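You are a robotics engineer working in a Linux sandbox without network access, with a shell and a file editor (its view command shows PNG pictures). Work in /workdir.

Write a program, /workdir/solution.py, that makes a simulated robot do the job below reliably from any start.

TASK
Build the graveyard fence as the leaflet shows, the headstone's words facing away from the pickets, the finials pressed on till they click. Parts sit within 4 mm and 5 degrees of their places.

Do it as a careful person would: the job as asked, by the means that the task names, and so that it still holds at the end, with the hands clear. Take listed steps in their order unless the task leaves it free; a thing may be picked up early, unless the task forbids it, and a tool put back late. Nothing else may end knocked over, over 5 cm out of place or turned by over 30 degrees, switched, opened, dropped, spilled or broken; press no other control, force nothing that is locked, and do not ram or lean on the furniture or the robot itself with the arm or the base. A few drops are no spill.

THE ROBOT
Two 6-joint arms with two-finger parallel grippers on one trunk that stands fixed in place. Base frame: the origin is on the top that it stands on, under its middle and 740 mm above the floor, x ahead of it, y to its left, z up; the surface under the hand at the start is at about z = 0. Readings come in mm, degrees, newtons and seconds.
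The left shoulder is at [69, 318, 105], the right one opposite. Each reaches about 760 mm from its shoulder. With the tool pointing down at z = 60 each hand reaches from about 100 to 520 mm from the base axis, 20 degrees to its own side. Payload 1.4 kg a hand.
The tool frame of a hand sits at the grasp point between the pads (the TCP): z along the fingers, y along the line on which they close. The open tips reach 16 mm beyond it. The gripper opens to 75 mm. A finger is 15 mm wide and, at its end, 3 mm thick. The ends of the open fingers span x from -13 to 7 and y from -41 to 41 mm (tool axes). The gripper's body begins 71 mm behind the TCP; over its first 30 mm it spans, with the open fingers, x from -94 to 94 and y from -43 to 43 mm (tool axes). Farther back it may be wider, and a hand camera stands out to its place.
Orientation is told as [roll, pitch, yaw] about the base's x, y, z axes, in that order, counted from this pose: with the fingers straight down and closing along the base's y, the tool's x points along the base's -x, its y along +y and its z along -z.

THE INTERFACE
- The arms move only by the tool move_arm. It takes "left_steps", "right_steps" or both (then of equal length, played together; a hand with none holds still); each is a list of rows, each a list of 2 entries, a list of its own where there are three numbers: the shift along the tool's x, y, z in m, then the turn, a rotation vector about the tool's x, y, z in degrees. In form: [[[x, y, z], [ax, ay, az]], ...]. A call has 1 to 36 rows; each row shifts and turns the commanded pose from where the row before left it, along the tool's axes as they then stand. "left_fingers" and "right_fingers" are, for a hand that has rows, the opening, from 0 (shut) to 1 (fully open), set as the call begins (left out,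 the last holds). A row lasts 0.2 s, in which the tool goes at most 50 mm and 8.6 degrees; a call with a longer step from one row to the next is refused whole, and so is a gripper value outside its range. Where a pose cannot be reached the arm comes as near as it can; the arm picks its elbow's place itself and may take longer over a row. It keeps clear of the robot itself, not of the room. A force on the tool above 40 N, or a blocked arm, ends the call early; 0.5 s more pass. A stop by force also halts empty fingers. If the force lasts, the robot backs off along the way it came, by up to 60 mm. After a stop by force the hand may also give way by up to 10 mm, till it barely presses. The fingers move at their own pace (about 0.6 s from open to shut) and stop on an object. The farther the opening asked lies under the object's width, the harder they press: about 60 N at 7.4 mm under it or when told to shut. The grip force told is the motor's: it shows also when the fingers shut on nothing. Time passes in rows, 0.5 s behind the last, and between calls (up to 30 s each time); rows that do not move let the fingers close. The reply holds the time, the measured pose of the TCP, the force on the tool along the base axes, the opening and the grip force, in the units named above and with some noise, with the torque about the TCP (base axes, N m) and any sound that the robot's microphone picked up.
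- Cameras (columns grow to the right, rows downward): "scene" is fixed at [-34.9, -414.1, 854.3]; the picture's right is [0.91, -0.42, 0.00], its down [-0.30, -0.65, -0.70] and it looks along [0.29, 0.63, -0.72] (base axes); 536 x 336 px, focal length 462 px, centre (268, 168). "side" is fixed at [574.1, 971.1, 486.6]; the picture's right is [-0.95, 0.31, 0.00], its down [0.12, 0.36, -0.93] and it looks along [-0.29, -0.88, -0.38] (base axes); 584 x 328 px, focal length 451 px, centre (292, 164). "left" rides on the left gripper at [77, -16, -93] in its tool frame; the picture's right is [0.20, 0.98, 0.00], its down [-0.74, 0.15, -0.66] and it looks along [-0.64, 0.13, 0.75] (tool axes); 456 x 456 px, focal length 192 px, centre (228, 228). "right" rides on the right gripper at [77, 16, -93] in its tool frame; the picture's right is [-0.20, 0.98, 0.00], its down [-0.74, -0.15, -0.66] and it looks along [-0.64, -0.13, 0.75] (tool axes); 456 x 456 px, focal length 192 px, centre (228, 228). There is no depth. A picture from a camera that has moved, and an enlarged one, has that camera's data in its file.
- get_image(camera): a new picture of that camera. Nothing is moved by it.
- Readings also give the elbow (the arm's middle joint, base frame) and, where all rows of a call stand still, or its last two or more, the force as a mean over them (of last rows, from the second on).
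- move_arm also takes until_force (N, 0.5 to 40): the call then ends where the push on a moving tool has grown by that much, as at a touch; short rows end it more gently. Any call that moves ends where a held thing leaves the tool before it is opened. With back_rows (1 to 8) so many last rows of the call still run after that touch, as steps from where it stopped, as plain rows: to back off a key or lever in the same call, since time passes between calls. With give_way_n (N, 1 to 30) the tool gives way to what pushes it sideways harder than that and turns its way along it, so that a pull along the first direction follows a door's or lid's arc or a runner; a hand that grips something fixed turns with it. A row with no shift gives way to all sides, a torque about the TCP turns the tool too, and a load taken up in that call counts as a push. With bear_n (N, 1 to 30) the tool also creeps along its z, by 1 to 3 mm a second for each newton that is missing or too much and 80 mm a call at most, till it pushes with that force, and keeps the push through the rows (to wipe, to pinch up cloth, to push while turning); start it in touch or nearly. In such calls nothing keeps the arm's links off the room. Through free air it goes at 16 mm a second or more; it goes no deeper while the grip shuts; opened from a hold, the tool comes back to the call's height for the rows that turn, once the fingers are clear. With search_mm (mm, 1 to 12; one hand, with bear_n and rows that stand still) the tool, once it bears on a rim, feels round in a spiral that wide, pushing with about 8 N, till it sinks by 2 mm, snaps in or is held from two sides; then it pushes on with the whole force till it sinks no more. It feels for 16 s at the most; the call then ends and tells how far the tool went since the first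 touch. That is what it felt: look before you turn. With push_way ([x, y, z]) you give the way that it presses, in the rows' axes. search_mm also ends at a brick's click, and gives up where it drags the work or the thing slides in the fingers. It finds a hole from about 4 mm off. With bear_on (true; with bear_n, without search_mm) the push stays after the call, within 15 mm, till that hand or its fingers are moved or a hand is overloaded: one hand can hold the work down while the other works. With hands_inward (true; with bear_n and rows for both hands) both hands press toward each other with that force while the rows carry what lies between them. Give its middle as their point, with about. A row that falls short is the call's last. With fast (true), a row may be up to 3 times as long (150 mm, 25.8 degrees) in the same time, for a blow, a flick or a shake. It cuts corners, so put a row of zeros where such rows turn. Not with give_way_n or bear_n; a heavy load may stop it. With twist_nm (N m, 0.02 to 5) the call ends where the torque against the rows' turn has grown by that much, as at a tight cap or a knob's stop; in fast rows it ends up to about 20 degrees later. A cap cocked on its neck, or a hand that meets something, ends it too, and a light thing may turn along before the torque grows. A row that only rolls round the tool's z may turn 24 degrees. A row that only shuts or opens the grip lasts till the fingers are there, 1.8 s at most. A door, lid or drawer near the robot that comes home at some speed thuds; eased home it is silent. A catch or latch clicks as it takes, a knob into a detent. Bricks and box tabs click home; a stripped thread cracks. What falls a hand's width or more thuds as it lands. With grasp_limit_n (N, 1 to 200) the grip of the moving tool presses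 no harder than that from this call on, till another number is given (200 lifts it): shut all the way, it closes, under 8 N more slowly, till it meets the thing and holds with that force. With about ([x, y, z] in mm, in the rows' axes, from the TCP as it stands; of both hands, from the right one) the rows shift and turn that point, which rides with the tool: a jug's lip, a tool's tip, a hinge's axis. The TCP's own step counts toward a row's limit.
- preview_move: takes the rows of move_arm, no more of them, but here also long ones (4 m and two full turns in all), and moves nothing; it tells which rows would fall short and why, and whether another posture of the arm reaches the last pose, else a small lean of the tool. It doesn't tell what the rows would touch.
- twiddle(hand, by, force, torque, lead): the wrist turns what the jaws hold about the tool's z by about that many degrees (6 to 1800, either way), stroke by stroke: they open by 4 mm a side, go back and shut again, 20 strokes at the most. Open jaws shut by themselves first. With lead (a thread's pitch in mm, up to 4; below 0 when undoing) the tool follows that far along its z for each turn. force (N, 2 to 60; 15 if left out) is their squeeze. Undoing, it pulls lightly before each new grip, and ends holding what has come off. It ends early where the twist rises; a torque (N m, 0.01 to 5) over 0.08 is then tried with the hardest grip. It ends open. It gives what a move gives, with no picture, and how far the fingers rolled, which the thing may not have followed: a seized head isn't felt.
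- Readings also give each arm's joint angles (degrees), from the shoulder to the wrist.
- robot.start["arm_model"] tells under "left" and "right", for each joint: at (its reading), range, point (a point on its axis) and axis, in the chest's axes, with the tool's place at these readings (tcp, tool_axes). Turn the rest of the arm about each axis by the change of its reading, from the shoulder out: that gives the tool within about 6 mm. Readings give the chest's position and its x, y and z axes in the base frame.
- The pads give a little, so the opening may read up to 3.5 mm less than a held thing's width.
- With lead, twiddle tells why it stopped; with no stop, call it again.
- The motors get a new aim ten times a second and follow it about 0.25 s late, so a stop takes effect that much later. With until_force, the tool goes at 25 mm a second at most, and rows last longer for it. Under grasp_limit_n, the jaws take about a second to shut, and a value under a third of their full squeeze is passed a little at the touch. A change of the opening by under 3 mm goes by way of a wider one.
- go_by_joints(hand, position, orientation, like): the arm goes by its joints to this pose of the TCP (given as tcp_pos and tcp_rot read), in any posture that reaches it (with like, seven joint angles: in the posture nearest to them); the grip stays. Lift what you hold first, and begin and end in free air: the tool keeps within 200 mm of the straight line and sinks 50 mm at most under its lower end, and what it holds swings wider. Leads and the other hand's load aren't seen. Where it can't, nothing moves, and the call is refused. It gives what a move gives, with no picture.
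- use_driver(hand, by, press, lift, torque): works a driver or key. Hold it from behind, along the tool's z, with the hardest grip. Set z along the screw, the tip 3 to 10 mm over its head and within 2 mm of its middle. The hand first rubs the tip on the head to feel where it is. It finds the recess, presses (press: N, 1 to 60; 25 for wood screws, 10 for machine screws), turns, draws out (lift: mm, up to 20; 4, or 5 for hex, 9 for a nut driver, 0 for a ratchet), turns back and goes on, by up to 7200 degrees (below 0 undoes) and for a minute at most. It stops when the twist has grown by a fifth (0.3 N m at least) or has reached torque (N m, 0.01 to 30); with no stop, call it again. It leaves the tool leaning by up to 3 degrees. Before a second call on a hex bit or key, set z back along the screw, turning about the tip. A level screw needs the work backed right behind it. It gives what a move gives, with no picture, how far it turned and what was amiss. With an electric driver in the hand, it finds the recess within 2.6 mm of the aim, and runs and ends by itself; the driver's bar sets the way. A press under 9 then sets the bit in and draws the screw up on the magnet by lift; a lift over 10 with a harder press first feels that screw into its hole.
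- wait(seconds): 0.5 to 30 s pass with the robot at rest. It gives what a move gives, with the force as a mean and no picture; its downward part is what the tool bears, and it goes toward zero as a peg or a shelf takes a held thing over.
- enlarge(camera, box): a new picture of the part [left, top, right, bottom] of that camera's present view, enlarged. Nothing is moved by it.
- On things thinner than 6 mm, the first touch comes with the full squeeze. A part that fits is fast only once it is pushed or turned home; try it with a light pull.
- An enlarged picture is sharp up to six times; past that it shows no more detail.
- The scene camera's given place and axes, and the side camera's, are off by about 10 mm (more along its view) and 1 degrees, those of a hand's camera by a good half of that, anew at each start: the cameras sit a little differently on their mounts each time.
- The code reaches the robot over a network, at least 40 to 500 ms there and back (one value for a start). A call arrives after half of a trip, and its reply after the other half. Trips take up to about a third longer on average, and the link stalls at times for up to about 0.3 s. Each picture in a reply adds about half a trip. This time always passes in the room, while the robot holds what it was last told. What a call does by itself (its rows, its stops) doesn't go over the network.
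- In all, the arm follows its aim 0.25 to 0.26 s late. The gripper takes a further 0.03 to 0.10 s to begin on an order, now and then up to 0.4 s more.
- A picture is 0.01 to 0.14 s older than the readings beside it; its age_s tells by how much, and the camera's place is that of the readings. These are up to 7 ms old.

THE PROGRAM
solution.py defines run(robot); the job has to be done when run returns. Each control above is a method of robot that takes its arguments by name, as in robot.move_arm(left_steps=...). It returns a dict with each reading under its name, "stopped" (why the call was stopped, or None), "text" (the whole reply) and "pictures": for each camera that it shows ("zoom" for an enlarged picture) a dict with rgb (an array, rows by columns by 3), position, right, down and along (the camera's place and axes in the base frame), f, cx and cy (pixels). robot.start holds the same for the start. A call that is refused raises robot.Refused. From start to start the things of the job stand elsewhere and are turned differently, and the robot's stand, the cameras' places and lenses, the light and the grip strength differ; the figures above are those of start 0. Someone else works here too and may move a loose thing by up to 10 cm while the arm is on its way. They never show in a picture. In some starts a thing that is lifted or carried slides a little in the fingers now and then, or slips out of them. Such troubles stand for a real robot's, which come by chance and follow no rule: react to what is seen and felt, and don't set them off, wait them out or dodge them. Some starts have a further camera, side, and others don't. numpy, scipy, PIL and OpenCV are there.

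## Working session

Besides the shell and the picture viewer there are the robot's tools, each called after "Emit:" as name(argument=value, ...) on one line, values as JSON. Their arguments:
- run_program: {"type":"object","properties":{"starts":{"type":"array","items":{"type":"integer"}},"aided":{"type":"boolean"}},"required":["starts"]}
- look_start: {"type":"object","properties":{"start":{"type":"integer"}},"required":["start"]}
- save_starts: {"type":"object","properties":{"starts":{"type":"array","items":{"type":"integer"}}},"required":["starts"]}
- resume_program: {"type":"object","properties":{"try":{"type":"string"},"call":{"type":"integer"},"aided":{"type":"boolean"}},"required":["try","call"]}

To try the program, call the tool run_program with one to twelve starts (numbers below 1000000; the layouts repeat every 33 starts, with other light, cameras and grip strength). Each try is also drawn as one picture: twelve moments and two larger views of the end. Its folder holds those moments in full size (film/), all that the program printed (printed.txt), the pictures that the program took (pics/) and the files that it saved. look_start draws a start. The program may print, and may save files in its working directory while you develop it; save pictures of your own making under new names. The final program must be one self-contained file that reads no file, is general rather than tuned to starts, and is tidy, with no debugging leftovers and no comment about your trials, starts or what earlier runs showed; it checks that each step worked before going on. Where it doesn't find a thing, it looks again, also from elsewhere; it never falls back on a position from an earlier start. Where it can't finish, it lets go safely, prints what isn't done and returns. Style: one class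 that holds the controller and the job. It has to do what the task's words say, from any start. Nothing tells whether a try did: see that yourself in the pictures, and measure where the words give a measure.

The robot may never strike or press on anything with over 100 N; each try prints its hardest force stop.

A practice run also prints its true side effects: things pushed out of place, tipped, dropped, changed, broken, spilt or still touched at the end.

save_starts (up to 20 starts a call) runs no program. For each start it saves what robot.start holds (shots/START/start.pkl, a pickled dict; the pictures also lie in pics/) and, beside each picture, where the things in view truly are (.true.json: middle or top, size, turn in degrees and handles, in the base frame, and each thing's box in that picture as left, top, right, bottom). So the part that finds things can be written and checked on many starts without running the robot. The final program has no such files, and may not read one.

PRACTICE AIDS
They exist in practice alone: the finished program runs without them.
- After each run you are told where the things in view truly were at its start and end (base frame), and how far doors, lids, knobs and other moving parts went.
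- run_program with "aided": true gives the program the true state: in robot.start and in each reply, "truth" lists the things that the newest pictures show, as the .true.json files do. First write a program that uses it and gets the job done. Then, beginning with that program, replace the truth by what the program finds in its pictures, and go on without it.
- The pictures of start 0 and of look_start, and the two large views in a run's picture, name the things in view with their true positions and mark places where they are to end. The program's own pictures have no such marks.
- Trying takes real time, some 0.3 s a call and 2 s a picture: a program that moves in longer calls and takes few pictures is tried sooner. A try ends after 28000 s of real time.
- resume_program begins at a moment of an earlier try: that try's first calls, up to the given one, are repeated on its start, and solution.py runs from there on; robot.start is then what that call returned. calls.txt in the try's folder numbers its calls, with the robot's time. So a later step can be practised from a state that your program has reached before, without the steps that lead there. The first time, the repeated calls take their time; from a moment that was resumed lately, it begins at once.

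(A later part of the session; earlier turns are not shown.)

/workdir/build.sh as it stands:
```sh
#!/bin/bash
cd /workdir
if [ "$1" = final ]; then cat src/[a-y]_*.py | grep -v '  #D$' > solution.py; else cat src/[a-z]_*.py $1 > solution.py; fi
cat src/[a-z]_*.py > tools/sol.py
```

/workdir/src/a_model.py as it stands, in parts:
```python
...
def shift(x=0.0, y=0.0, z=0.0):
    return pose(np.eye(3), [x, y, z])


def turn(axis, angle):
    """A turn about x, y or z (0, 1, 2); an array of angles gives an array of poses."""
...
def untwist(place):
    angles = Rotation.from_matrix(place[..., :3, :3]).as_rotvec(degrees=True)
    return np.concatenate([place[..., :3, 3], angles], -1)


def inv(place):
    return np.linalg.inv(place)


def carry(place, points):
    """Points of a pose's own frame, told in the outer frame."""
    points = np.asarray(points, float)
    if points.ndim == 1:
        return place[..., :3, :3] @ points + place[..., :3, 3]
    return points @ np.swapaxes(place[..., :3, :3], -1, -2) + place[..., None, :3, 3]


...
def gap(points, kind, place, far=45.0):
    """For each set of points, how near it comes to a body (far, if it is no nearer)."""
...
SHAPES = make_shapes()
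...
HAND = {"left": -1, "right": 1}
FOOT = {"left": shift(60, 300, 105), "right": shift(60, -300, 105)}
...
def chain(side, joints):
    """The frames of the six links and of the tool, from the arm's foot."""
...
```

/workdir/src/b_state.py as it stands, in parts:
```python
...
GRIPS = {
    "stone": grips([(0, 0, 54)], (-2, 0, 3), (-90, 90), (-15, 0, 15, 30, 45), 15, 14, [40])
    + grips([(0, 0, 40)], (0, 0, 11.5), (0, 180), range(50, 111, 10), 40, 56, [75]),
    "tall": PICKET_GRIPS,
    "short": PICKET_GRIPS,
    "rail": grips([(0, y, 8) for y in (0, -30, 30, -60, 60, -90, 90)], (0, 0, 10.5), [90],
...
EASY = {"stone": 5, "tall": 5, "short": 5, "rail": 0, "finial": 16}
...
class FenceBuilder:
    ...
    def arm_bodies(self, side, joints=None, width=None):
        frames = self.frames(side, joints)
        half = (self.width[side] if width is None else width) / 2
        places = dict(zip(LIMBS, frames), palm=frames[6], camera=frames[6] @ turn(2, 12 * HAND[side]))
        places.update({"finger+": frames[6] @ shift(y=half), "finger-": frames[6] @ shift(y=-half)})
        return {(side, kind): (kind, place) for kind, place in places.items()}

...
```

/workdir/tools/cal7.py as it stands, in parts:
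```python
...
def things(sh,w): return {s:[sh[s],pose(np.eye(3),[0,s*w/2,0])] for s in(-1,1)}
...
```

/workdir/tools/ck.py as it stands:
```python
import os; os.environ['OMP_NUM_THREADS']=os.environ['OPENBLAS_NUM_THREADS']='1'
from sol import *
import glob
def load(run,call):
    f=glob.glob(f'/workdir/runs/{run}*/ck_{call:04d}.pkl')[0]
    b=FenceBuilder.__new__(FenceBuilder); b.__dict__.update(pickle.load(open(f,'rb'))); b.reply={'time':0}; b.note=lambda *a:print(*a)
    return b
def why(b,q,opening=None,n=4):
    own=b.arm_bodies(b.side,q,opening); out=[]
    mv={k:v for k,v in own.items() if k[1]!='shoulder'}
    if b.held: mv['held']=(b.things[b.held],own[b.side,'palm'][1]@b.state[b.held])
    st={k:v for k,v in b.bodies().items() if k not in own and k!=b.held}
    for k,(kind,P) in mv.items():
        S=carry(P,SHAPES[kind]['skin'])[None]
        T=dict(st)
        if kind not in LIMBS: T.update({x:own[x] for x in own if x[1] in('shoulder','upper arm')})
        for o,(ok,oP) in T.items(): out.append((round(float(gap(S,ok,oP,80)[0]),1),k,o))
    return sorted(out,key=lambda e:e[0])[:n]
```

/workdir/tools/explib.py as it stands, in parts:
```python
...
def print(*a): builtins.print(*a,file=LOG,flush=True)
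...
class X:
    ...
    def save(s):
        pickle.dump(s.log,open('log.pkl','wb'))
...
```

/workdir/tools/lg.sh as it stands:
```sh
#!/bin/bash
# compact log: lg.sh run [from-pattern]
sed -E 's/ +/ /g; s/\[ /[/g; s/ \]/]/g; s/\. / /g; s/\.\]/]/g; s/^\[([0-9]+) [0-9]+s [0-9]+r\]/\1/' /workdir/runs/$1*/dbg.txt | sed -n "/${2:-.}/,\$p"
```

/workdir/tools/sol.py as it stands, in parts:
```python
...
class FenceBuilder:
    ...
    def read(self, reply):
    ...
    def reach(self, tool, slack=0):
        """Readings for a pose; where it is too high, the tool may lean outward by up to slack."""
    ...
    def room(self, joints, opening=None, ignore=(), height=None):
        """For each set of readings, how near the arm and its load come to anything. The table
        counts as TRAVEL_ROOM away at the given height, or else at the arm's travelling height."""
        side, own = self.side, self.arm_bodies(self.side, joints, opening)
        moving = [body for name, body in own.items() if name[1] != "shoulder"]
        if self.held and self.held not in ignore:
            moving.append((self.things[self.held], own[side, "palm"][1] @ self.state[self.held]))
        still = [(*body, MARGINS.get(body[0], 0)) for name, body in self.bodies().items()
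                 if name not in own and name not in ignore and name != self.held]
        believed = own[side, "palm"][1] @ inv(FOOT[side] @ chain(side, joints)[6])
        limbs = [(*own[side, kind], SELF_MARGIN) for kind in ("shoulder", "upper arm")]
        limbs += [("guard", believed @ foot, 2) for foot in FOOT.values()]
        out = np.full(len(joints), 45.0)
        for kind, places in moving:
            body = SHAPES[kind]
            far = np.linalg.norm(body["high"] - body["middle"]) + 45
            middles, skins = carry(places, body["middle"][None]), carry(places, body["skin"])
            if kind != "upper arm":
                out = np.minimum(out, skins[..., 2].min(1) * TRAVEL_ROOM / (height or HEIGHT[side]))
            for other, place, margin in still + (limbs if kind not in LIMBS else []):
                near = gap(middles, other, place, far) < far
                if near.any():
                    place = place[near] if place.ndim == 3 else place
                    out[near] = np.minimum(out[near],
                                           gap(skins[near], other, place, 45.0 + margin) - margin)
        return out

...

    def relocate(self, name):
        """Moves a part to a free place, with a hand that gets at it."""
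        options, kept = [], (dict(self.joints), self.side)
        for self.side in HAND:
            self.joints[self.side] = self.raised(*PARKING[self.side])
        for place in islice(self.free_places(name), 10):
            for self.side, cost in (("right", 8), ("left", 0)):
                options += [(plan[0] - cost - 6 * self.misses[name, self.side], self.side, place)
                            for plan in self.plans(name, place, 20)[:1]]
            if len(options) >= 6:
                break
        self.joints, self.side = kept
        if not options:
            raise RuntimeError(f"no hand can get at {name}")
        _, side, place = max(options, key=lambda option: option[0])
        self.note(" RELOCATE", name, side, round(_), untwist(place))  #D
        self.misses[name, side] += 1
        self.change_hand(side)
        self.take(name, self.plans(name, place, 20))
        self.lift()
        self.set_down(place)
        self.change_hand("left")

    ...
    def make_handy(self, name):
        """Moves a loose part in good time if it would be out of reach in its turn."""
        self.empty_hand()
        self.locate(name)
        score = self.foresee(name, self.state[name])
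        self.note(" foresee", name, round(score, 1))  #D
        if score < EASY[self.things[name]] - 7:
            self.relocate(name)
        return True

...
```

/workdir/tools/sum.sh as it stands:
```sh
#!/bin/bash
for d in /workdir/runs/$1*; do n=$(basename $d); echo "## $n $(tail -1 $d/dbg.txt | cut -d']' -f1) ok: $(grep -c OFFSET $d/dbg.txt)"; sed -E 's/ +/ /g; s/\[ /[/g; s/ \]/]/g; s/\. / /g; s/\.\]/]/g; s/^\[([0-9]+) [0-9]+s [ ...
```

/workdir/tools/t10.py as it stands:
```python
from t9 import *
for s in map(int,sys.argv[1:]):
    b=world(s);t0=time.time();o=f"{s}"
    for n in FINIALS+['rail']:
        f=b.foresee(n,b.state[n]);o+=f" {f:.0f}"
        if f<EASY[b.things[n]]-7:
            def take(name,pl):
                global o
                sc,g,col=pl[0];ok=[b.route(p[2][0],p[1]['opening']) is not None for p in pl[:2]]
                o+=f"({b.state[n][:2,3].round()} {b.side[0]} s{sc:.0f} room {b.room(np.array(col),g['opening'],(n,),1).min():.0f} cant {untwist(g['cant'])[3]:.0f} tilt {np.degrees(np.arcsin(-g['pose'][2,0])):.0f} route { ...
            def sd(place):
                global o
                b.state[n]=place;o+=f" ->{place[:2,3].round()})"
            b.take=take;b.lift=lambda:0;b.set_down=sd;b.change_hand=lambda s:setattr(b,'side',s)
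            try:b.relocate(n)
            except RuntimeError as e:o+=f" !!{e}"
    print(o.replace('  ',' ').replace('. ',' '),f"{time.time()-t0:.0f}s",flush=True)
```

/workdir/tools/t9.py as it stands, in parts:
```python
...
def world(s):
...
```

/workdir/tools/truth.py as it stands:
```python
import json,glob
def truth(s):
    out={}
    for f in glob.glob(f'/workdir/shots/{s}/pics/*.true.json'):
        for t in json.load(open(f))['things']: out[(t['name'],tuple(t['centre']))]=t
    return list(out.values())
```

View /workdir/shots/17/pics/000_scene.png

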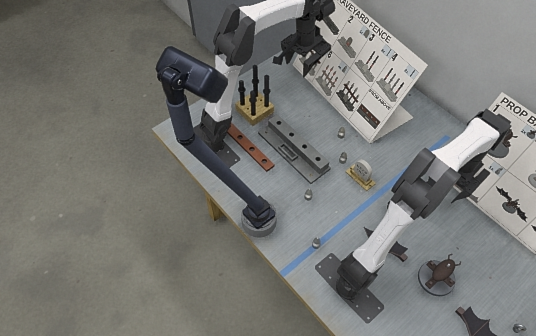

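```bash
cd /workdir; cat > /tmp/a.py <<'EOF'
from t9 import *
b=world(17);n='rail'
for b.side in HAND:
    for g in GRIPS['rail']:
      for sp in (0,180):
        T=b.state[n]@turn(2,sp)@g['pose'];q=b.reach(T)
        if q is None or T[1,3]>180 or g['opening']>50 or sp: continue
        q2=b.reach(shift(z=55)@T,12)
        print(b.side,T[:3,3],round(g['cost']),q,b.room(np.array([q,q if q2 is None else q2]),g['opening'],(n,),4),[w for w in why(b,q,g['opening'],8) if w[2]!='rail'][:1])
b.state[n]=b.state[n]@turn(2,180)
for b.side in HAND:
    for g in GRIPS['rail']:
        T=b.state[n]@g['pose'];q=b.reach(T)
        if q is None or T[1,3]>180 or g['opening']>50: continue
        q2=b.reach(shift(z=55)@T,12)
        print(b.side,T[:3,3],round(g['cost']),q,b.room(np.array([q,q if q2 is None else q2]),g['opening'],(n,),4),[w for w in why(b,q,g['opening'],8) if w[2]!='rail'][:1])
EOF
tools/py /tmp/a.py | sed 's/  */ /g'
```

```text
left [140. 172.2 18.3] 13 [ 68.2 -3.4 135.1 56.9 93.7 -21.5] [-6.1 -4.1] [(11.0, ('left', 'camera'), ('left', 'shoulder'))]
left [140. 174. 18.5] 11 [ 64.8 -14. 141. 52.2 90. -25.2] [-16.2 -16.3] [(-3.0, ('left', 'camera'), ('left', 'shoulder'))]
left [140. 175.5 18.4] 10 [ 61.1 -22.7 145.7 49.1 86.1 -28.7] [-14.4 -21. ] [(-11.0, ('left', 'camera'), ('left', 'upper arm'))]
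left [140. 176.5 18.2] 10 [ 57.6 -29.1 149. 47.2 82.5 -31.7] [-14.9 -22.4] [(-8.0, ('left', 'camera'), ('left', 'upper arm'))]
left [140. 177.6 17.9] 11 [ 53.2 -35.4 152.2 45.9 78.1 -35.1] [-14.6 -20.8] [(-11.0, ('left', 'camera'), ('left', 'upper arm'))]
left [140. 178.9 17.3] 13 [ 45.7 -43.3 156.3 45.2 70.7 -40.8] [ -7.4 -17.8] [(-4.0, ('left', 'camera'), ('left', 'shoulder'))]
left [140. 142.2 18.3] 16 [ 70.8 2.7 128.9 57.1 93.3 -18.9] [-5.2 12.8] [(23.0, ('left', 'finger+'), 'base')]
left [140. 144. 18.5] 14 [ 68.2 -7.5 135.8 50.8 90. -21.8] [-6.3 2.4] [(17.0, ('left', 'camera'), ('left', 'upper arm'))]
left [140. 145.5 18.4] 13 [ 65.4 -15.7 141.2 46.3 86.7 -24.4] [-6.4 -7.7] [(4.0, ('left', 'camera'), ('left', 'upper arm'))]
left [140. 146.5 18.2] 13 [ 62.8 -21.9 145.2 43.2 83.6 -26.5] [-10.4 -12.9] [(-7.0, ('left', 'camera'), ('left', 'upper arm'))]
left [140. 147.6 17.9] 14 [ 59.7 -28.2 149.2 40.4 80. -28.8] [ -9.4 -17.4] [(-6.0, ('left', 'camera'), ('left', 'upper arm'))]
left [140. 148.9 17.3] 16 [ 54.4 -36.4 154.3 37.5 74.1 -32.3] [ -9.8 -17.7] [(-6.0, ('left', 'camera'), ('left', 'shoulder'))]
right [140. 172.5 18.4] 10 [80.8 54.3 46.2 69.9 88.7 -9.1] [-12.4 -16.9] [(7.0, ('right', 'finger+'), ('left', 'shoulder'))]
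right [140. 171.5 18.2] 10 [80.4 45.7 62.1 56.8 87.7 -9.3] [-12.4 -14.6] [(13.0, ('right', 'finger+'), ('left', 'shoulder'))]
right [140. 170.4 17.9] 11 [80. 39. 74.4 45.2 86.6 -9.4] [-12.2 -10.4] [(20.0, ('right', 'finger+'), ('left', 'shoulder'))]
right [140. 169.1 17.3] 13 [79.5 31.8 88.1 30.6 85. -9.3] [-14.8 -4.7] [(23.0, ('right', 'finger-'), 'base')]
right [140. 144. 18.5] 14 [80.7 56.5 43.1 78.9 90. -9.3] [-10.5 -17. ] [(22.0, ('right', 'wrist'), ('left', 'upper arm'))]
right [140. 142.5 18.4] 13 [80.2 44.8 63.7 62.1 88.6 -9.7] [ -9.3 -14.9] [(26.0, ('right', 'finger-'), 'base')]
right [140. 141.5 18.2] 13 [79.8 38. 75.3 51.3 87.5 -9.9] [ -7.4 -10.1] [(25.0, ('right', 'finger-'), 'base')]
right [140. 140.4 17.9] 14 [ 79.3 32.3 85.5 40.9 86.4 -10. ] [-9.6 -4.2] [(24.0, ('right', 'finger-'), 'base')]
right [140. 139.1 17.3] 16 [ 78.7 25.7 97.6 27.3 84.7 -10. ] [-3.2 7.4] [(23.0, ('right', 'finger-'), 'base')]
```

```bash
cd /workdir; cat > /tmp/a.py <<'EOF'
from t9 import *
b=world(17);n='rail'
q=np.array([70.8,2.7,128.9,57.1,93.3,-18.9])
own=b.arm_bodies('left',q,45);bel=own['left','palm'][1]@inv(FOOT['left']@chain('left',q)[6]);print(untwist(bel@FOOT['left']))
for k,(kind,P) in own.items():
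    S=carry(P,SHAPES[kind]['skin']);print(kind,S[:,2].min().round(1),gap(S[None],'guard',bel@FOOT['left']),gap(S[None],'guard',FOOT['left']))
print(why(b,q,45,8))
print(SHAPES['guard']['low'],SHAPES['guard']['high'])
EOF
tools/py /tmp/a.py | sed 's/  */ /g'
```

```text
[ 59.4 301.5 105. 0.7 0.3 0. ]
shoulder 0.0 [-30.6] [-30.]
upper arm 73.2 [-54.3] [-54.1]
forearm 226.5 [44.3] [44.]
wrist 130.0 [45.] [45.]
palm 72.5 [45.] [45.]
camera 114.7 [-3.1] [-3.8]
finger+ 2.6 [45.] [45.]
finger- 2.6 [45.] [45.]
[(6.0, ('left', 'finger+'), 'rail'), (6.0, ('left', 'finger-'), 'rail'), (23.0, ('left', 'finger+'), 'base'), (31.0, ('left', 'camera'), ('left', 'upper arm')), (35.0, ('left', 'camera'), ('left', 'shoulder')), (47.0, ('left', 'palm'), 'base'), (54.0, ('left', 'finger-'), 'mast'), (57.0, ('left', 'finger-'), 'base')]
[ -65. -120. 0.] [ 65. 120. 159.]
```

```bash
cd /workdir; cat > /tmp/ed.py <<'EOF'
from ed import *
rep('believed @ foot, 2)','believed @ shift(*foot[:2, 3]), 2)')
rep('''    def relocate(self, name):
        """Moves a part to a free place, with a hand that gets at it."""''','''    def relocate(self, name, score=-np.inf):
        """Moves a part to a free place, if a hand can do that with more than this score."""''')
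rep('''        _, side, place = max(options, key=lambda option: option[0])
        self.note(" RELOCATE", name, side, round(_), untwist(place))  #D
''','''        best, side, place = max(options, key=lambda option: option[0])
        if best <= score:
            return
        self.note(" RELOCATE", name, side, round(best), untwist(place))  #D
''')
rep('''        if score < EASY[self.things[name]] - 7:
            self.relocate(name)''','''        if score < EASY[self.things[name]] - 7:
            self.relocate(name, score + 4)''')
EOF
mv /tmp/ed.py /tmp/ed3.py; tools/py /tmp/ed3.py; ./build.sh; tools/py t10.py $(seq 0 16) > /tmp/o1 & tools/py t10.py $(seq 17 32) > /tmp/o2; wait; cat /tmp/o1 /tmp/o2
```

```text
0 21 18 2([156 230.] l s13 room 15 cant -8 tilt 0 route 2 ->[120 80.]) 19 12 15s
1 20 14 19 17 8 4s
2 20 18 21 19 13 2s
3 20 20 20 19 -3 2s
4 12 18 17 17 8 6s
5 20 20 8([321 260.] l s22 room 13 cant 0 tilt 26 route 2 ->[340 220.]) 9([130 187.] l s19 room 16 cant 0 tilt 10 route 2 ->[220 20.]) 8 19s
6 -5([122 217.] l s10 room 11 cant -8 tilt 0 route 2 ->[160 20.]) 19 18 18 10 15s
7 18 18 12 19 13 4s
8 16 19 11 18 9 5s
9 22 19 19 20 12 2s
10 20 20 4([134 209.] l s16 room 14 cant 0 tilt 0 route 2 ->[120 100.]) 19 10 15s
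11 20 16 20 19 12 3s
12 21 18 18 18 13 3s
13 -1([180 250.] l s2 room 2 cant 0 tilt 10 route 2 ->[120 100.]) 17 18 19 13 19s
14 18 10 15 18 3 7s
15 17 20 14 19 13 4s
16 19 -8([174 287.] l s4 room 5 cant 8 tilt 0 route 2 ->[340 340.]) 17 16 9 22s
17 14 17 18 18 -2 4s
18 18 6([150 233.] l s14 room 16 cant -8 tilt 0 route 2 ->[160 120.]) 17 13 3 15s
19 15 19 18 19 13 4s
20 20 -0([161 265.] l s10 room 10 cant -8 tilt 0 route 2 ->[160 120.]) 18 16 4 16s
21 20 15 20 18 13 4s
22 20 18 18 18 13 3s
23 21 21 -1([ 27 166.] r s17 room 11 cant 0 tilt 34 route 2 ->[200 100.]) -inf([158 343.] l s9 room 10 cant -8 tilt 0 route 2 ->[340 500.]) 3 34s
24 -11([306 147.] l s19 room 13 cant 0 tilt 10 route 2 ->[360 120.]) 20 21 20 13 9s
25 21 21 19 18 11 2s
26 19 20 19 17 10 3s
27 16 20 12 18 8 6s
28 15 15 14 19 11 6s
29 20 19 17 19 6 4s
30 20 18 18 19 9 3s
31 20 19 -4([ 24 169.] l s6 room 7 cant 8 tilt 0 route 2 ->[140 120.]) 14 8 21s
32 14 20 21 20 15 3s
```

```bash
cd /workdir; ./build.sh; python3 -m pyflakes solution.py 2>&1 | head
```

```text
python3.13: No module named pyflakes
```

Emit:
run_program(starts=[39,47,56])

```text
start 39: the program ran to its end; ended at 638 s after 490 calls; force stops 0; side effects: none; picture: runs/015_start39/film.png
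truly, at the start (base frame, mm): short picket middle [222.0, 453.0, 74.0], turned -90.0 degrees; tall picket middle [278.0, 453.0, 89.0], turned -90.0 degrees; tall picket middle [278.0, 397.0, 89.0], turned -90.0 degrees; short picket middle [222.0, 397.0, 74.0], turned -90.0 degrees; fence cross rail middle [228.0, 524.0, 6.0], turned 8.0 degrees; small headstone middle [330.0, 15.0, 44.0], turned -90.0 degrees; finial middle [122.0, 217.0, 24.0], turned -15.0 degrees; finial middle [112.0, 78.0, 24.0], turned 145.0 degrees; finial middle [380.0, 210.0, 24.0], turned 36.0 degrees; finial middle [407.0, -60.0, 24.0], turned -41.0 degrees; bat body middle [257.0, -335.0, 42.0], turned -180.0 degrees; bat leaflet middle [614.0, -335.0, 133.0], turned -90.0 degrees; bat head middle [312.0, -123.0, 25.0], turned -150.0 degrees; right bat wing middle [234.0, -176.0, 8.0], turned 180.0 degrees
truly, at the end (base frame, mm): short picket middle [256.0, 310.0, 80.0], turned -165.0 degrees; tall picket middle [256.0, 250.0, 95.0], turned -153.0 degrees; tall picket middle [256.0, 190.0, 95.0], turned -137.0 degrees; short picket middle [256.0, 130.0, 80.0], turned 176.0 degrees; fence cross rail middle [257.0, 221.0, 116.0], turned -90.0 degrees; small headstone middle [216.0, 220.0, 50.0], turned -90.0 degrees; finial middle [256.0, 130.0, 157.0], turned 31.0 degrees; finial middle [256.0, 310.0, 157.0], turned -104.0 degrees; finial middle [256.0, 190.0, 187.0], turned 71.0 degrees; finial middle [256.0, 250.0, 187.0], turned -24.0 degrees
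Setback: rail is not where it was
The fence is built.

start 47: the program ran to its end; ended at 1787 s after 607 calls; force stops 0; side effects: gf finial1 is still touched; picture: runs/015_start47/film.png
truly, at the start (base frame, mm): short picket middle [222.0, 553.0, 74.0], turned -90.0 degrees; tall picket middle [278.0, 553.0, 89.0], turned -90.0 degrees; tall picket middle [278.0, 497.0, 89.0], turned -90.0 degrees; short picket middle [222.0, 497.0, 74.0], turned -90.0 degrees; fence cross rail middle [343.0, 345.0, 6.0], turned 79.0 degrees; small headstone middle [330.0, 115.0, 44.0], turned -90.0 degrees; finial middle [71.0, 101.0, 24.0], turned 39.0 degrees; finial middle [177.0, 450.0, 24.0], turned 91.0 degrees; finial middle [185.0, 145.0, 24.0], turned 178.0 degrees; finial middle [179.0, 45.0, 24.0], turned 124.0 degrees; bat body middle [257.0, -235.0, 42.0], turned -180.0 degrees; fence leaflet middle [540.0, 415.0, 133.0], turned -96.0 degrees; bat leaflet middle [614.0, -235.0, 133.0], turned -90.0 degrees; right bat wing middle [234.0, -76.0, 8.0], turned 180.0 degrees; bat head middle [312.0, -23.0, 25.0], turned -150.0 degrees
truly, at the end (base frame, mm): short picket middle [256.0, 230.0, 80.0], turned -153.0 degrees; tall picket middle [256.0, 410.0, 95.0], turned -117.0 degrees; short picket middle [256.0, 350.0, 80.0], turned -120.0 degrees; fence cross rail middle [257.0, 320.0, 116.0], turned 90.0 degrees; small headstone middle [216.0, 320.0, 50.0], turned -90.0 degrees; finial middle [146.0, 597.0, 240.0], turned 169.0 degrees; finial middle [185.0, 145.0, 24.0], turned 178.0 degrees; finial middle [179.0, 45.0, 24.0], turned 124.0 degrees
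und
Setback: short 0 is not where it was
Setback: there is no way to set rail down
Setback: there is no way to set rail down
Setback: a pose is out of reach
Setback: there is no way to set finial 0 down
Setback: there is no place to put finial 0 down
Setback: there is no way to set finial 0 down
Setback: there is no way to set finial 0 down
Setback: there is no place to put finial 0 down
Setback: there is no way to set finial 0 down
Setback: there is no way to set finial 0 down
Setback: there is no place to put finial 0 down
Setback: there is no place to put finial 0 down
Setback: there is no place to put finial 0 down
Setback: there is no place to put finial 0 down
Setback: there is no place to put finial 0 down
Setback: there is no place to put finial 0 down
Setback: there is no place to put finial 0 down
Setback: there is no place to put finial 0 down
Setback: there is no place to put finial 0 down
Setback: there is no place to put finial 0 down
Setback: there is no place to put finial 0 down
Setback: there is no place to put finial 0 down
Setback: there is no place to put finial 0 down
Setback: there is no place to put finial 0 down
Setback: there is no place to put finial 0 down
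Setback: there is no place to put finial 0 down
Setback: there is no place to put finial 0 down
Setback: there is no place to put finial 0 down
Setback: there is no place to put finial 0 down
Setback: there is no place to put finial 0 down
Setback: there is no place to put finial 0 down
Setback: there is no place to put finial 0 down
Setback: there is no place to put finial 0 down
Setback: there is no place to put finial 0 down
Setback: there is no place to put finial 0 down
Setback: there is no place to put finial 0 down
Setback: there is no place to put finial 0 down
Setback: there is no place to put finial 0 down
Setback: there is no place to put finial 0 down
Setback: there is no place to put finial 0 down
Setback: there is no place to put finial 0 down
Setback: there is no place to put finial 0 down
Setback: there is no place to put finial 0 down
Setback: there is no place to put finial 0 down
Setback: there is no place to put finial 0 down
Setback: there is no place to put finial 0 down
Setback: there is no place to put finial 0 down
Setback: there is no place to put finial 0 down
Setback: there is no place to put finial 0 down
Setback: there is no place to put finial 0 down
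Setback: there is no place to put finial 0 down
Not done: finial 0, finial 1, finial 2, finial 3

start 56: the program ran to its end; ended at 753 s after 452 calls; force stops 0; side effects: none; picture: runs/015_start56/film.png
truly, at the start (base frame, mm): short picket middle [222.0, 553.0, 74.0], turned -90.0 degrees; tall picket middle [278.0, 553.0, 89.0], turned -90.0 degrees; tall picket middle [278.0, 497.0, 89.0], turned -90.0 degrees; short picket middle [222.0, 497.0, 74.0], turned -90.0 degrees; fence cross rail middle [391.0, 299.0, 6.0], turned 104.0 degrees; small headstone middle [330.0, 115.0, 44.0], turned -90.0 degrees; finial middle [252.0, 30.0, 24.0], turned -114.0 degrees; finial middle [111.0, 11.0, 24.0], turned -109.0 degrees; finial middle [27.0, 166.0, 24.0], turned -32.0 degrees; finial middle [158.0, 343.0, 24.0], turned 47.0 degrees; bat body middle [257.0, -235.0, 42.0], turned -180.0 degrees; fence leaflet middle [602.0, 318.0, 133.0], turned -90.0 degrees; bat leaflet middle [614.0, -235.0, 133.0], turned -90.0 degrees; right bat wing middle [234.0, -76.0, 8.0], turned 180.0 degrees; bat head middle [312.0, -23.0, 25.0], turned -150.0 degrees
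truly, at the end (base frame, mm): short picket middle [256.0, 231.0, 80.0], turned -150.0 degrees; tall picket middle [256.0, 290.0, 95.0], turned -147.0 degrees; tall picket middle [256.0, 350.0, 95.0], turned -137.0 degrees; short picket middle [256.0, 410.0, 80.0], turned -151.0 degrees; fence cross rail middle [255.0, 320.0, 116.0], turned -90.0 degrees; small headstone middle [216.0, 320.0, 50.0], turned -90.0 degrees; finial middle [256.0, 290.0, 187.0], turned -65.0 degrees; finial middle [256.0, 410.0, 157.0], turned 101.0 degrees; finial middle [256.0, 350.0, 187.0], turned -178.0 degrees; finial middle [256.0, 232.0, 157.0], turned -114.0 degrees
The fence is built.
```

```bash
cd /workdir; tools/sum.sh 015; tail -qn 3 runs/015*/printed.txt
```

```text
## 015_start39 [490 638s 947r ok: 51
46 RELOCATE finial 0 left 10 [340 280 0 0 0 0]
290 MISHAP rail is not where it was 57.6 [231.1 531.2 19.1]
490 END []
## 015_start47 [607 1787s 3561r ok: 65
128 MISHAP finial 3 was not found 75.0 [397.4 250 169.4]
170 MISHAP finial 3 was not found 75.0 [302 447.5 215]
329 MISHAP short 0 is not where it was 41.5 [218 562.3 173.9]
391 MISHAP there is no way to set rail down 31.0 [350.2 423.7 61.4]
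393 MISHAP there is no way to set rail down 31.0 [348.5 423.8 93.2]
556 MISHAP a pose is out of reach 18.3 [245.5 427.3 192]
557 MISHAP there is no way to set finial 0 down 18.3 [245.6 427.1 193.6]
558 MISHAP there is no place to put finial 0 down 18.3 [245.8 427.2 193.8]
559 MISHAP there is no way to set finial 0 down 18.3 [245.7 427.2 193.7]
560 MISHAP there is no way to set finial 0 down 18.3 [245.7 427.2 193.7]
561 MISHAP there is no place to put finial 0 down 18.3 [245.7 427.2 193.7]
562 MISHAP there is no way to set finial 0 down 18.3 [245.8 427.2 193.7]
563 MISHAP there is no way to set finial 0 down 18.3 [245.8 427.2 193.7]
564 MISHAP there is no place to put finial 0 down 18.3 [245.8 427.2 193.7]
## 015_start56 [452 752s 1052r ok: 50
44 RELOCATE finial 1 left 8 [340 220 0 0 0 0]
452 END []
Setback: rail is not where it was
The fence is built.
Setback: there is no place to put finial 0 down
Setback: there is no place to put finial 0 down
Not done: finial 0, finial 1, finial 2, finial 3
The fence is built.
```

```bash
cd /workdir; tools/lg.sh 015_start47 | grep -vE "travel|rated finial \[\]|OFFSET" | awk '$1<135' | grep -vE "^[0-9]+ look" | cut -c1-170 | head -70
```

```text
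3 rated base [(0.55, 0.7, 0.64, 70, -123, -357), (0.43, 0.45, 0.58, 130, 220, 335), (0.4, 0.54, 0.45, 105, -63, -181), (0.38, 0.28, 0.61, 200, 755, 330)]
3 rated block [(0.36, 0.39, 0.58, 71, 535, -71)]
3 rated filled-holder [(0.58, 0.68, 0.95, 19, 309, 122), (0.57, 0.62, 0.95, 21, 309, 133)]
3 rated rail [(0.44, 0.42, 0.9, 21, 313, 182)]
3 rated leaflet [(0.88, 0.96, 1.0, 100, 536, 417), (0.88, 0.96, 1.0, 96, 529, 416), (0.85, 0.96, 1.0, 64, 589, -221), (0.83, 0.92, 0.97, 68, 599, -220)]
3 found leaflet 0 scene 0.88 [531.5 417.2 0.8 0.6 4.3 -6.7]
3 found leaflet 1 scene 0.85 [590.7 -223.3 1.4 0.8 3.6 -0.5]
4 rated base [(0.39, 0.52, 0.83, 12, 405, 713), (0.37, 0.43, 0.46, 180, -53, -307)]
4 rated block []
4 rated filled-holder [(0.69, 0.73, 0.95, 44, 320, 140), (0.69, 0.73, 0.95, 42, 318, 137), (0.67, 0.69, 0.95, 42, 318, 137), (0.67, 0.7, 0.95, 41, 303, 126)]
4 found filled-holder side 0.69 [320.6 140 0 0 0 177.4]
4 rated rail [(0.57, 0.71, 0.64, 86, -94, 227), (0.55, 0.64, 0.64, 112, -93, -85), (0.54, 0.7, 0.57, 121, -92, -200), (0.53, 0.62, 0.67, 84, -93, 302)]
5 close [('rail', 0.39, 0.42, 0.48, 297, -91, 228)]
6 close [('rail', 0.37, 0.39, 0.46, 300, -92, -82)]
7 close [('rail', 0.37, 0.4, 0.46, 301, -91, -197)]
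8 close [('rail', 0.15, 0.25, 0.15, 297, -90, -68)]
9 close [('rail', 0.39, 0.41, 0.49, 294, -91, 303)]
10 close [('rail', 0.35, 0.38, 0.44, 303, -89, -223)]
11 close [('rail', 0.4, 0.42, 0.5, 290, -95, 308)]
12 close [('rail', 0.12, 0.21, 0.15, 300, -82, -126)]
13 close [('rail', 0.39, 0.42, 0.48, 291, -95, 439)]
14 rated base []
14 rated block []
15 rated base []
15 rated block []
16 rated base [(0.81, 0.78, 0.96, 251, 249, 340), (0.49, 0.55, 0.54, 276, 245, 345), (0.49, 0.53, 0.58, 264, 245, 336), (0.38, 0.42, 0.52, 143, 210, 261)]
16 found base scene 0.81 [248.8 339.9 -0 -0 -0 -0.7]
16 rated block []
17 rated block []
18 rated block [(0.73, 0.81, 1.0, 32, 245, 545)]
18 found block scene 0.73 [245 545.2 -0 -0 -0 89.6]
19 rated tall [(0.61, 0.82, 1.0, 11, 218, 516)]
20 close [('tall 0', 0.6, 0.76, 1.0, 13, 218, 516)]
20 found tall 0 scene 0.6 [218.3 516.4 6 -0 -0 90.4]
20 rated short []
21 rated tall [(0.54, 0.65, 0.64, 92, 216, 573)]
22 close [('tall 1', 0.55, 0.68, 0.64, 87, 217, 574)]
22 rated short [(0.71, 0.84, 0.81, 73, 215, 572)]
23 close [('short 0', 0.7, 0.83, 0.82, 66, 215, 572)]
23 found short 0 side 0.7 [214.5 571.5 6 0 -0 90.1]
26 rated tall [(0.64, 0.78, 0.71, 85, 273, 517), (0.56, 0.67, 0.68, 77, 273, 573)]
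27 close [('tall 1', 0.55, 0.61, 0.68, 113, 273, 517)]
28 close [('tall 1', 0.55, 0.64, 0.65, 120, 273, 573)]
28 rated short [(0.6, 0.77, 0.69, 62, 273, 517)]
29 close [('short 1', 0.47, 0.55, 0.6, 97, 273, 517)]
32 rated tall [(0.85, 0.94, 0.98, 83, 274, 574), (0.82, 0.95, 0.98, 51, 273, 517)]
33 close [('tall 1', 0.88, 0.96, 0.97, 119, 273, 574)]
33 found tall 1 left 0.88 [272.6 573.7 6 0.2 0 89.7]
33 rated short [(0.72, 0.85, 0.89, 45, 274, 518)]
34 close [('short 1', 0.69, 0.81, 0.82, 62, 272, 517)]
34 found short 1 left 0.69 [271.9 517.1 6 0.2 -0.1 89.8]
46 rated rail []
47 rated rail []
48 rated rail []
49 rated rail []
50 rated rail []
50 rated finial [(0.55, 0.58, 0.84, 37, 171, 471)]
51 close [('finial 0', 0.69, 0.67, 0.93, 75, 171, 471)]
51 found finial 0 scene 0.69 [171.2 470.6 -0 -0.1 0 0.7]
52 rated rail []
53 rated rail [(0.38, 0.42, 0.46, 270, -97, -125), (0.37, 0.41, 0.45, 279, -96, -74)]
54 rated rail []
55 rated rail [(0.43, 0.48, 0.54, 166, -96, 102), (0.42, 0.53, 0.66, 32, 292, 386), (0.42, 0.49, 0.52, 153, -96, 91), (0.4, 0.43, 0.48, 269, -95, 204)]
55 rated finial [(0.78, 0.81, 1.0, 63, 169, 65)]
56 close [('finial 1', 0.78, 0.84, 0.96, 76, 169, 65)]
56 found finial 1 side 0.78 [169.2 64.7 0 0 0 -1.3]
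57 rated rail []
58 rated rail [(0.42, 0.52, 0.67, 33, 292, 386), (0.38, 0.44, 0.45, 233, -93, 489), (0.36, 0.42, 0.43, 269, -93, 528)]
59 rated rail [(0.38, 0.47, 0.49, 91, 428, 316)]
62 rated rail []
```

```bash
cd /workdir; tools/lg.sh 015_start39 | awk '$1>=278 && $1<=305' | cut -c1-210
```

```text
280 look [145] ['left'] base:0.89/240 block:1.00/60 tall0:1.00/97 tall1:0.99/105 short0:0.96/83 short1:1.00/78 finial2:0.97/33 holder:0.91/46 stone:0.95/103
282 look [146, 147, 148] ['left', 'scene', 'side'] base:0.92/583 block:0.81/382 tall0:0.99/316 tall1:0.99/312 short0:0.97/251 short1:0.98/260 finial2:0.99/191 holder:0.89/45 stone:0.95/329 finial0:1.00/70 rail:
282 OFFSET short 0 [0.5 0 0.1] False
282 ===== rail
282 OFFSET rail [306.6 -110.6 82] False
282 plans rail [(9, np.float64(0.8)), (9, np.float64(6.4)), (6, np.float64(4.0)), (6, np.float64(9.6))]
282 travel [-52.2 0.1 115.2 55 82 -43.5] 2
285 look [149] ['left'] block:0.99/177 rail:1.00/179
286 look [150, 151] ['left', 'scene'] block:0.90/336 rail:1.00/316 base:0.96/98 tall0:0.98/104 tall1:0.98/104 short0:0.96/82 short1:0.93/30 finial0:0.90/10 stone:0.97/87
290 look [152] ['left'] block:1.00/99 rail:0.14/188
290 MISHAP rail is not where it was 57.6 [231.1 531.2 19.1]
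294 look [153] ['scene'] base:0.97/68 block:0.75/159 tall0:0.99/88 tall1:0.90/105 short0:0.92/79 short1:1.00/27 finial0:0.93/15 stone:1.00/47
294 rated rail [(0.9, 0.94, 1.0, 185, 305, 527), (0.9, 0.94, 1.0, 185, 305, 527), (0.56, 0.6, 0.65, 214, 365, 535), (0.56, 0.59, 0.65, 214, 365, 535)]
295 close [('rail', 0.89, 0.93, 1.0, 179, 305, 527)]
295 found rail scene 0.89 [305 527.2 -0 0 0 97.1]
295 OFFSET rail [305.1 -110.3 82.7] False
295 plans rail [(10, np.float64(6.4)), (9, np.float64(0.8)), (7, np.float64(4.0)), (7, np.float64(3.4))]
295 travel [-35.4 25.5 84 63.9 87.7 -28.1] 2
298 look [154] ['left'] block:1.00/32 rail:1.00/153
300 look [155, 156, 157] ['left', 'scene', 'side'] block:0.79/350 rail:1.00/406 base:0.92/133 tall0:0.98/100 tall1:0.94/193 short0:0.91/155 short1:0.95/59 finial0:0.97/29 stone:0.93/158
304 look [158] ['left'] block:1.00/22 rail:0.99/147
```

```bash
cd /workdir; tools/lg.sh 015_start47 | awk '$1>=60 && $1<=172' | grep -vE "rated (finial|rail) \[\]|OFFSET" | grep -vE "look.*(scene|side)" | sed -E 's/(look \[[0-9]+\]).*/\1/' | cut -c1-150 | tr '\n' ';' | cut -c1-5000
```

```text
62 look [27];62 rated finial [(0.69, 0.7, 0.92, 65, 177, 165), (0.67, 0.7, 0.95, 41, 62, 124)];63 close [('finial 2', 0.56, 0.68, 0.62, 120, 176, 164)];64 close [('finial 2', 0.67, 0.75, 0.78, 111, 62, 123)];64 found finial 2 left 0.67 [62.3 122.4 0.1 -0.1 0 1.2];64 travel [47.3 15.6 74.3 81.4 102.2 68.7] 1;67 look [28];67 rated rail [(0.86, 0.9, 0.97, 163, 336, 364), (0.85, 0.9, 0.96, 163, 336, 364), (0.58, 0.66, 0.67, 137, 348, 422), (0.58, 0.64, 0.7, 138, 348, 423);68 close [('rail', 0.92, 0.96, 0.99, 320, 337, 364)];68 found rail left 0.92 [336.6 363.9 -0.1 -0.1 0.1 167.9];68 rated finial [(0.61, 0.61, 0.86, 71, 176, 165)];69 close [('finial 3', 0.56, 0.66, 0.64, 122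, 176, 166)];69 travel [-45.2 -24.3 107.1 70.2 97.7 16] 1;72 look [29];72 travel [39.2 34.3 38.5 73.3 89 -1.3] 1;75 look [30];75 travel [-33.7 -4.9 96.4 81.7 94 47.6] 1;78 look [31];78 travel [-18.3 2.4 89.7 82.1 123.7 86.1] 1;81 look [32];81 travel [90.2 33.7 32.8 75.9 92.7 5.8] 1;84 look [33];84 travel [23.8 20.9 63.8 78.1 103.5 45.1] 1;87 look [34];87 foresee finial 0 12.7;87 foresee finial 1 17.5;87 foresee finial 2 15.6;94 rated finial [(0.41, 0.43, 0.71, 41, 325, 14), (0.38, 0.4, 0.63, 54, 192, -51), (0.36, 0.39, 0.61, 49, 324, 15)];95 rated finial [(0.42, 0.55, 0.58, 50, 315, 12)];99 travel [52 19.8 72 74.5 87.2 -15.1] 1;102 look [47];102 rated finial [(0.39, 0.5, 0.74, 19, 211, -292), (0.38, 0.44, 0.65, 37, 173, -293)];102 travel [-27 -19.2 108 71 114.4 53.8] 1;105 look [48];105 travel [17.8 -2.1 96 82 91.1 67.4] 1;108 look [49];108 travel [50.9 24.4 64.5 70.1 69.1 -49.2] 1;111 look [50];111 travel [74.3 -33.2 118.4 72 96.9 21.3] 1;114 look [51];114 rated finial [(0.67, 0.68, 0.95, 44, 176, 165), (0.6, 0.64, 0.85, 46, 166, 171), (0.59, 0.63, 0.83, 48, 166, 171), (0.51, 0.6, 0.83, 24, 311, -25);115 close [('finial 3', 0.56, 0.68, 0.63, 115, 175, 165)];116 close [('finial 3', 0.44, 0.55, 0.52, 112, 165, 171)];117 close [('finial 3', 0.43, 0.54, 0.5, 112, 165, 171)];118 close [('finial 3', 0.2, 0.3, 0.31, 97, 311, -25)];119 close [('finial 3', 0.14, 0.28, 0.25, 73, 317, -21)];119 travel [143.1 -17.1 109.3 82.1 89.4 -12.2] 1;122 look [52];122 rated finial [(0.4, 0.68, 0.5, 28, 58, 132)];122 travel [87 30.9 49.7 68.5 94.1 9.7] 2;125 look [53];125 rated finial [(0.36, 0.42, 0.67, 30, 217, -335)];125 travel [17.2 0.9 93.2 59.5 111.9 42.2] 1;128 look [54];128 MISHAP finial 3 was not found 75.0 [397.4 250 169.4];131 rated finial [(0.54, 0.65, 0.86, 21, 292, -100), (0.5, 0.63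, 0.78, 23, 293, -99)];132 close [('finial 3', 0.6, 0.75, 0.76, 42, 292, -100)];133 close [('finial 3', 0.57, 0.72, 0.74, 39, 292, -100)];139 rated finial [(0.39, 0.41, 0.67, 43, 326, 15)];141 rated finial [(0.45, 0.52, 0.7, 37, 297, 116)];144 travel [57.2 -14 102.7 76.2 98.8 39] 1;147 look [67];147 travel [41.7 14.7 73.2 62.3 95.6 12.8] 1;150 look [68];150 travel [-53.3 -37.5 110.2 74.6 90.2 -1.6] 1;153 look [69];153 travel [80.6 30.7 52.8 80.5 77.1 -46.7] 1;156 look [70];156 rated finial [(0.54, 0.54, 0.84, 44, 247, -226), (0.37, 0.48, 0.56, 43, 188, -268)];157 close [('finial 3', 0.28, 0.41, 0.35, 109, 247, -227)];157 travel [87.8 -16.9 106.9 78.1 85 -28.9] 1;160 look [71];160 rated finial [(0.7, 0.72, 0.95, 55, 175, 165), (0.39, 0.49, 0.59, 44, 318, -26), (0.36, 0.42, 0.61, 41, 318, -25)];161 close [('finial 3', 0.58, 0.69, 0.69, 87, 175, 166)];161 travel [-55.8 20.9 54.5 81.1 78.8 -32.7] 1;164 look [72];164 travel [-35.1 -21.3 105.2 81.1 94.2 16.2] 1;167 look [73];167 travel [-28.6 -3.5 85.4 77.6 83.4 -23.4] 1;170 look [74];170 MISHAP finial 3 was not found 75.0 [302 447.5 215];
```

```bash
cd /workdir; ls runs/015_start47/pics | sed -n '95,112p' | tr '\n' ' '; cd runs/015_start47/pics; python3 - <<'EOF'
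from PIL import Image
import glob
fs=[glob.glob(f'{n:03d}_*.png')[0] for n in (51,56,63,64,69,115,132,161) if glob.glob(f'{n:03d}_*.png')]
print(fs)
W=Image.new('RGB',(1600,800))
for i,f in enumerate(fs):
    im=Image.open(f);w,h=im.size;r=100 if w==h else 80
    W.paste(im.crop((w//2-r,h//2-r,w//2+r,h//2+r)).resize((400,400),Image.BICUBIC),(i%4*400,i//4*400))
W.save('/workdir/v/a.png')
EOF
```

```text
068_zoom.json 068_zoom.png 069_zoom.json 069_zoom.png 073_left.json 073_left.png 074_zoom.json 074_zoom.png 075_zoom.json 075_zoom.png 079_left.json 079_left.png 080_zoom.json 080_zoom.png 081_zoom.json 081_zoom.png 085_left.json 085_left.png ['051_left.png', '056_zoom.png', '063_zoom.png', '064_zoom.png', '069_zoom.png', '115_zoom.png', '161_zoom.png']
```

View /workdir/v/a.png

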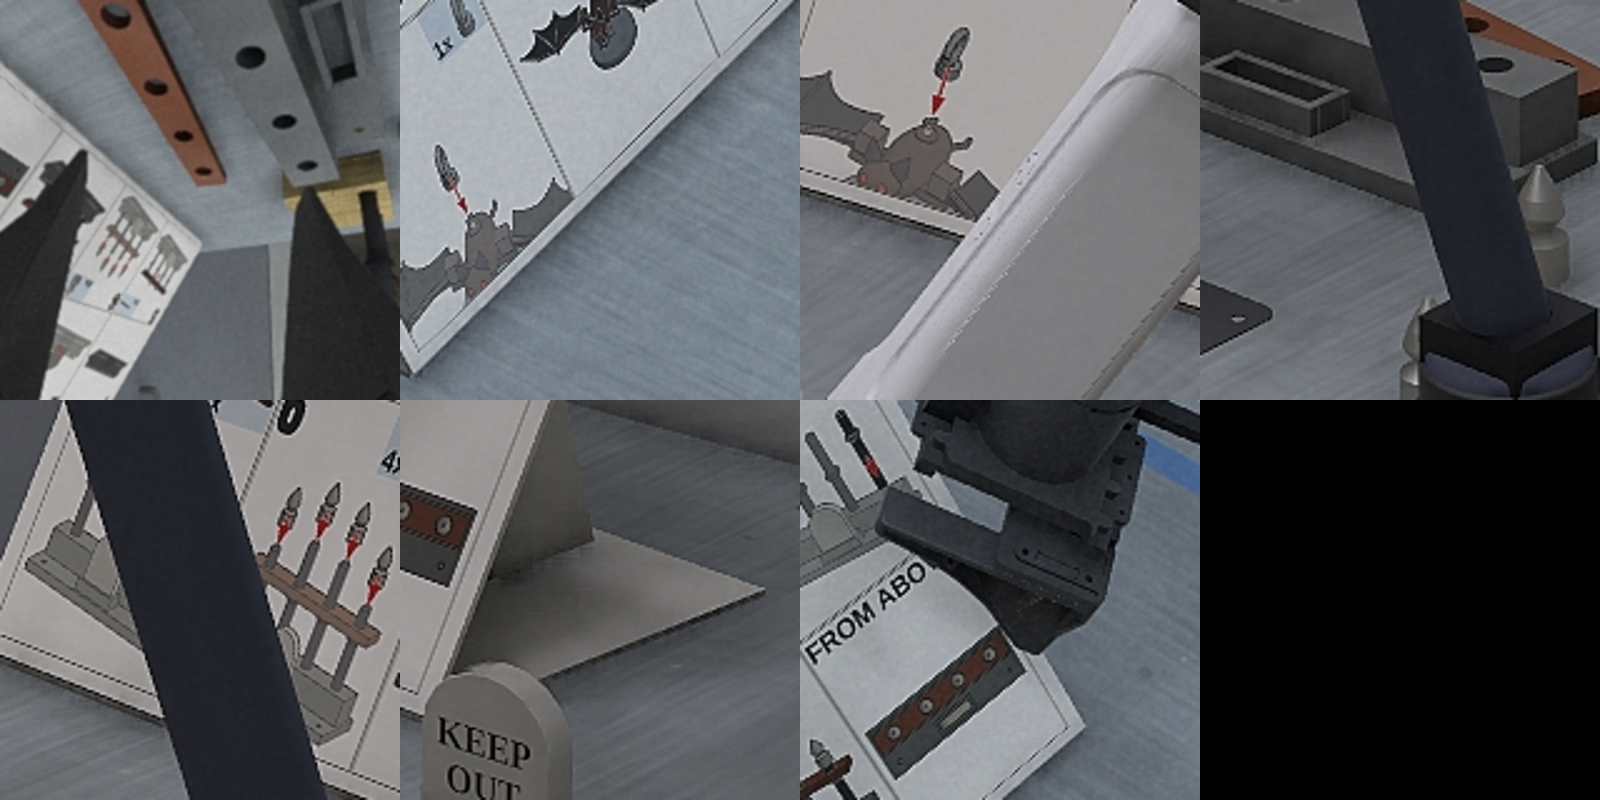

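```bash
cd /workdir; cat > /tmp/a.py <<'EOF'
from ck import *
from PIL import Image
import json
fs=[f for f in sorted(glob.glob('../runs/015_start47/pics/*zoom.png')) if Image.open(f).size==(456,456)]
print([f[-12:-9] for f in fs]);print(open(fs[0][:-3]+'json').read())
W=Image.new('RGB',(1500,500))
for i,n in enumerate((74,75,81)):
    im=Image.open(f'../runs/015_start47/pics/{n:03d}_zoom.png');w,h=im.size;r=100
    W.paste(im.crop((w//2-r,h//2-r,w//2+r,h//2+r)).resize((500,500),Image.BICUBIC),(i*500,0))
W.save('/workdir/v/a.png')
EOF
tools/py /tmp/a.py
```

```text
['032', '033', '034', '039', '040', '074', '075', '080', '081', '137', '139', '140', '141', '142', '185', '190', '221']
{"position": [291.4, 372.3, 259.7], "right": [-0.9933, -0.0608, -0.0986], "down": [-0.1156, 0.4765, 0.8715], "along": [-0.006, 0.8771, -0.4803], "f": 530.7, "cx": 185.2, "cy": 381.4, "age_s": 0.12}
```

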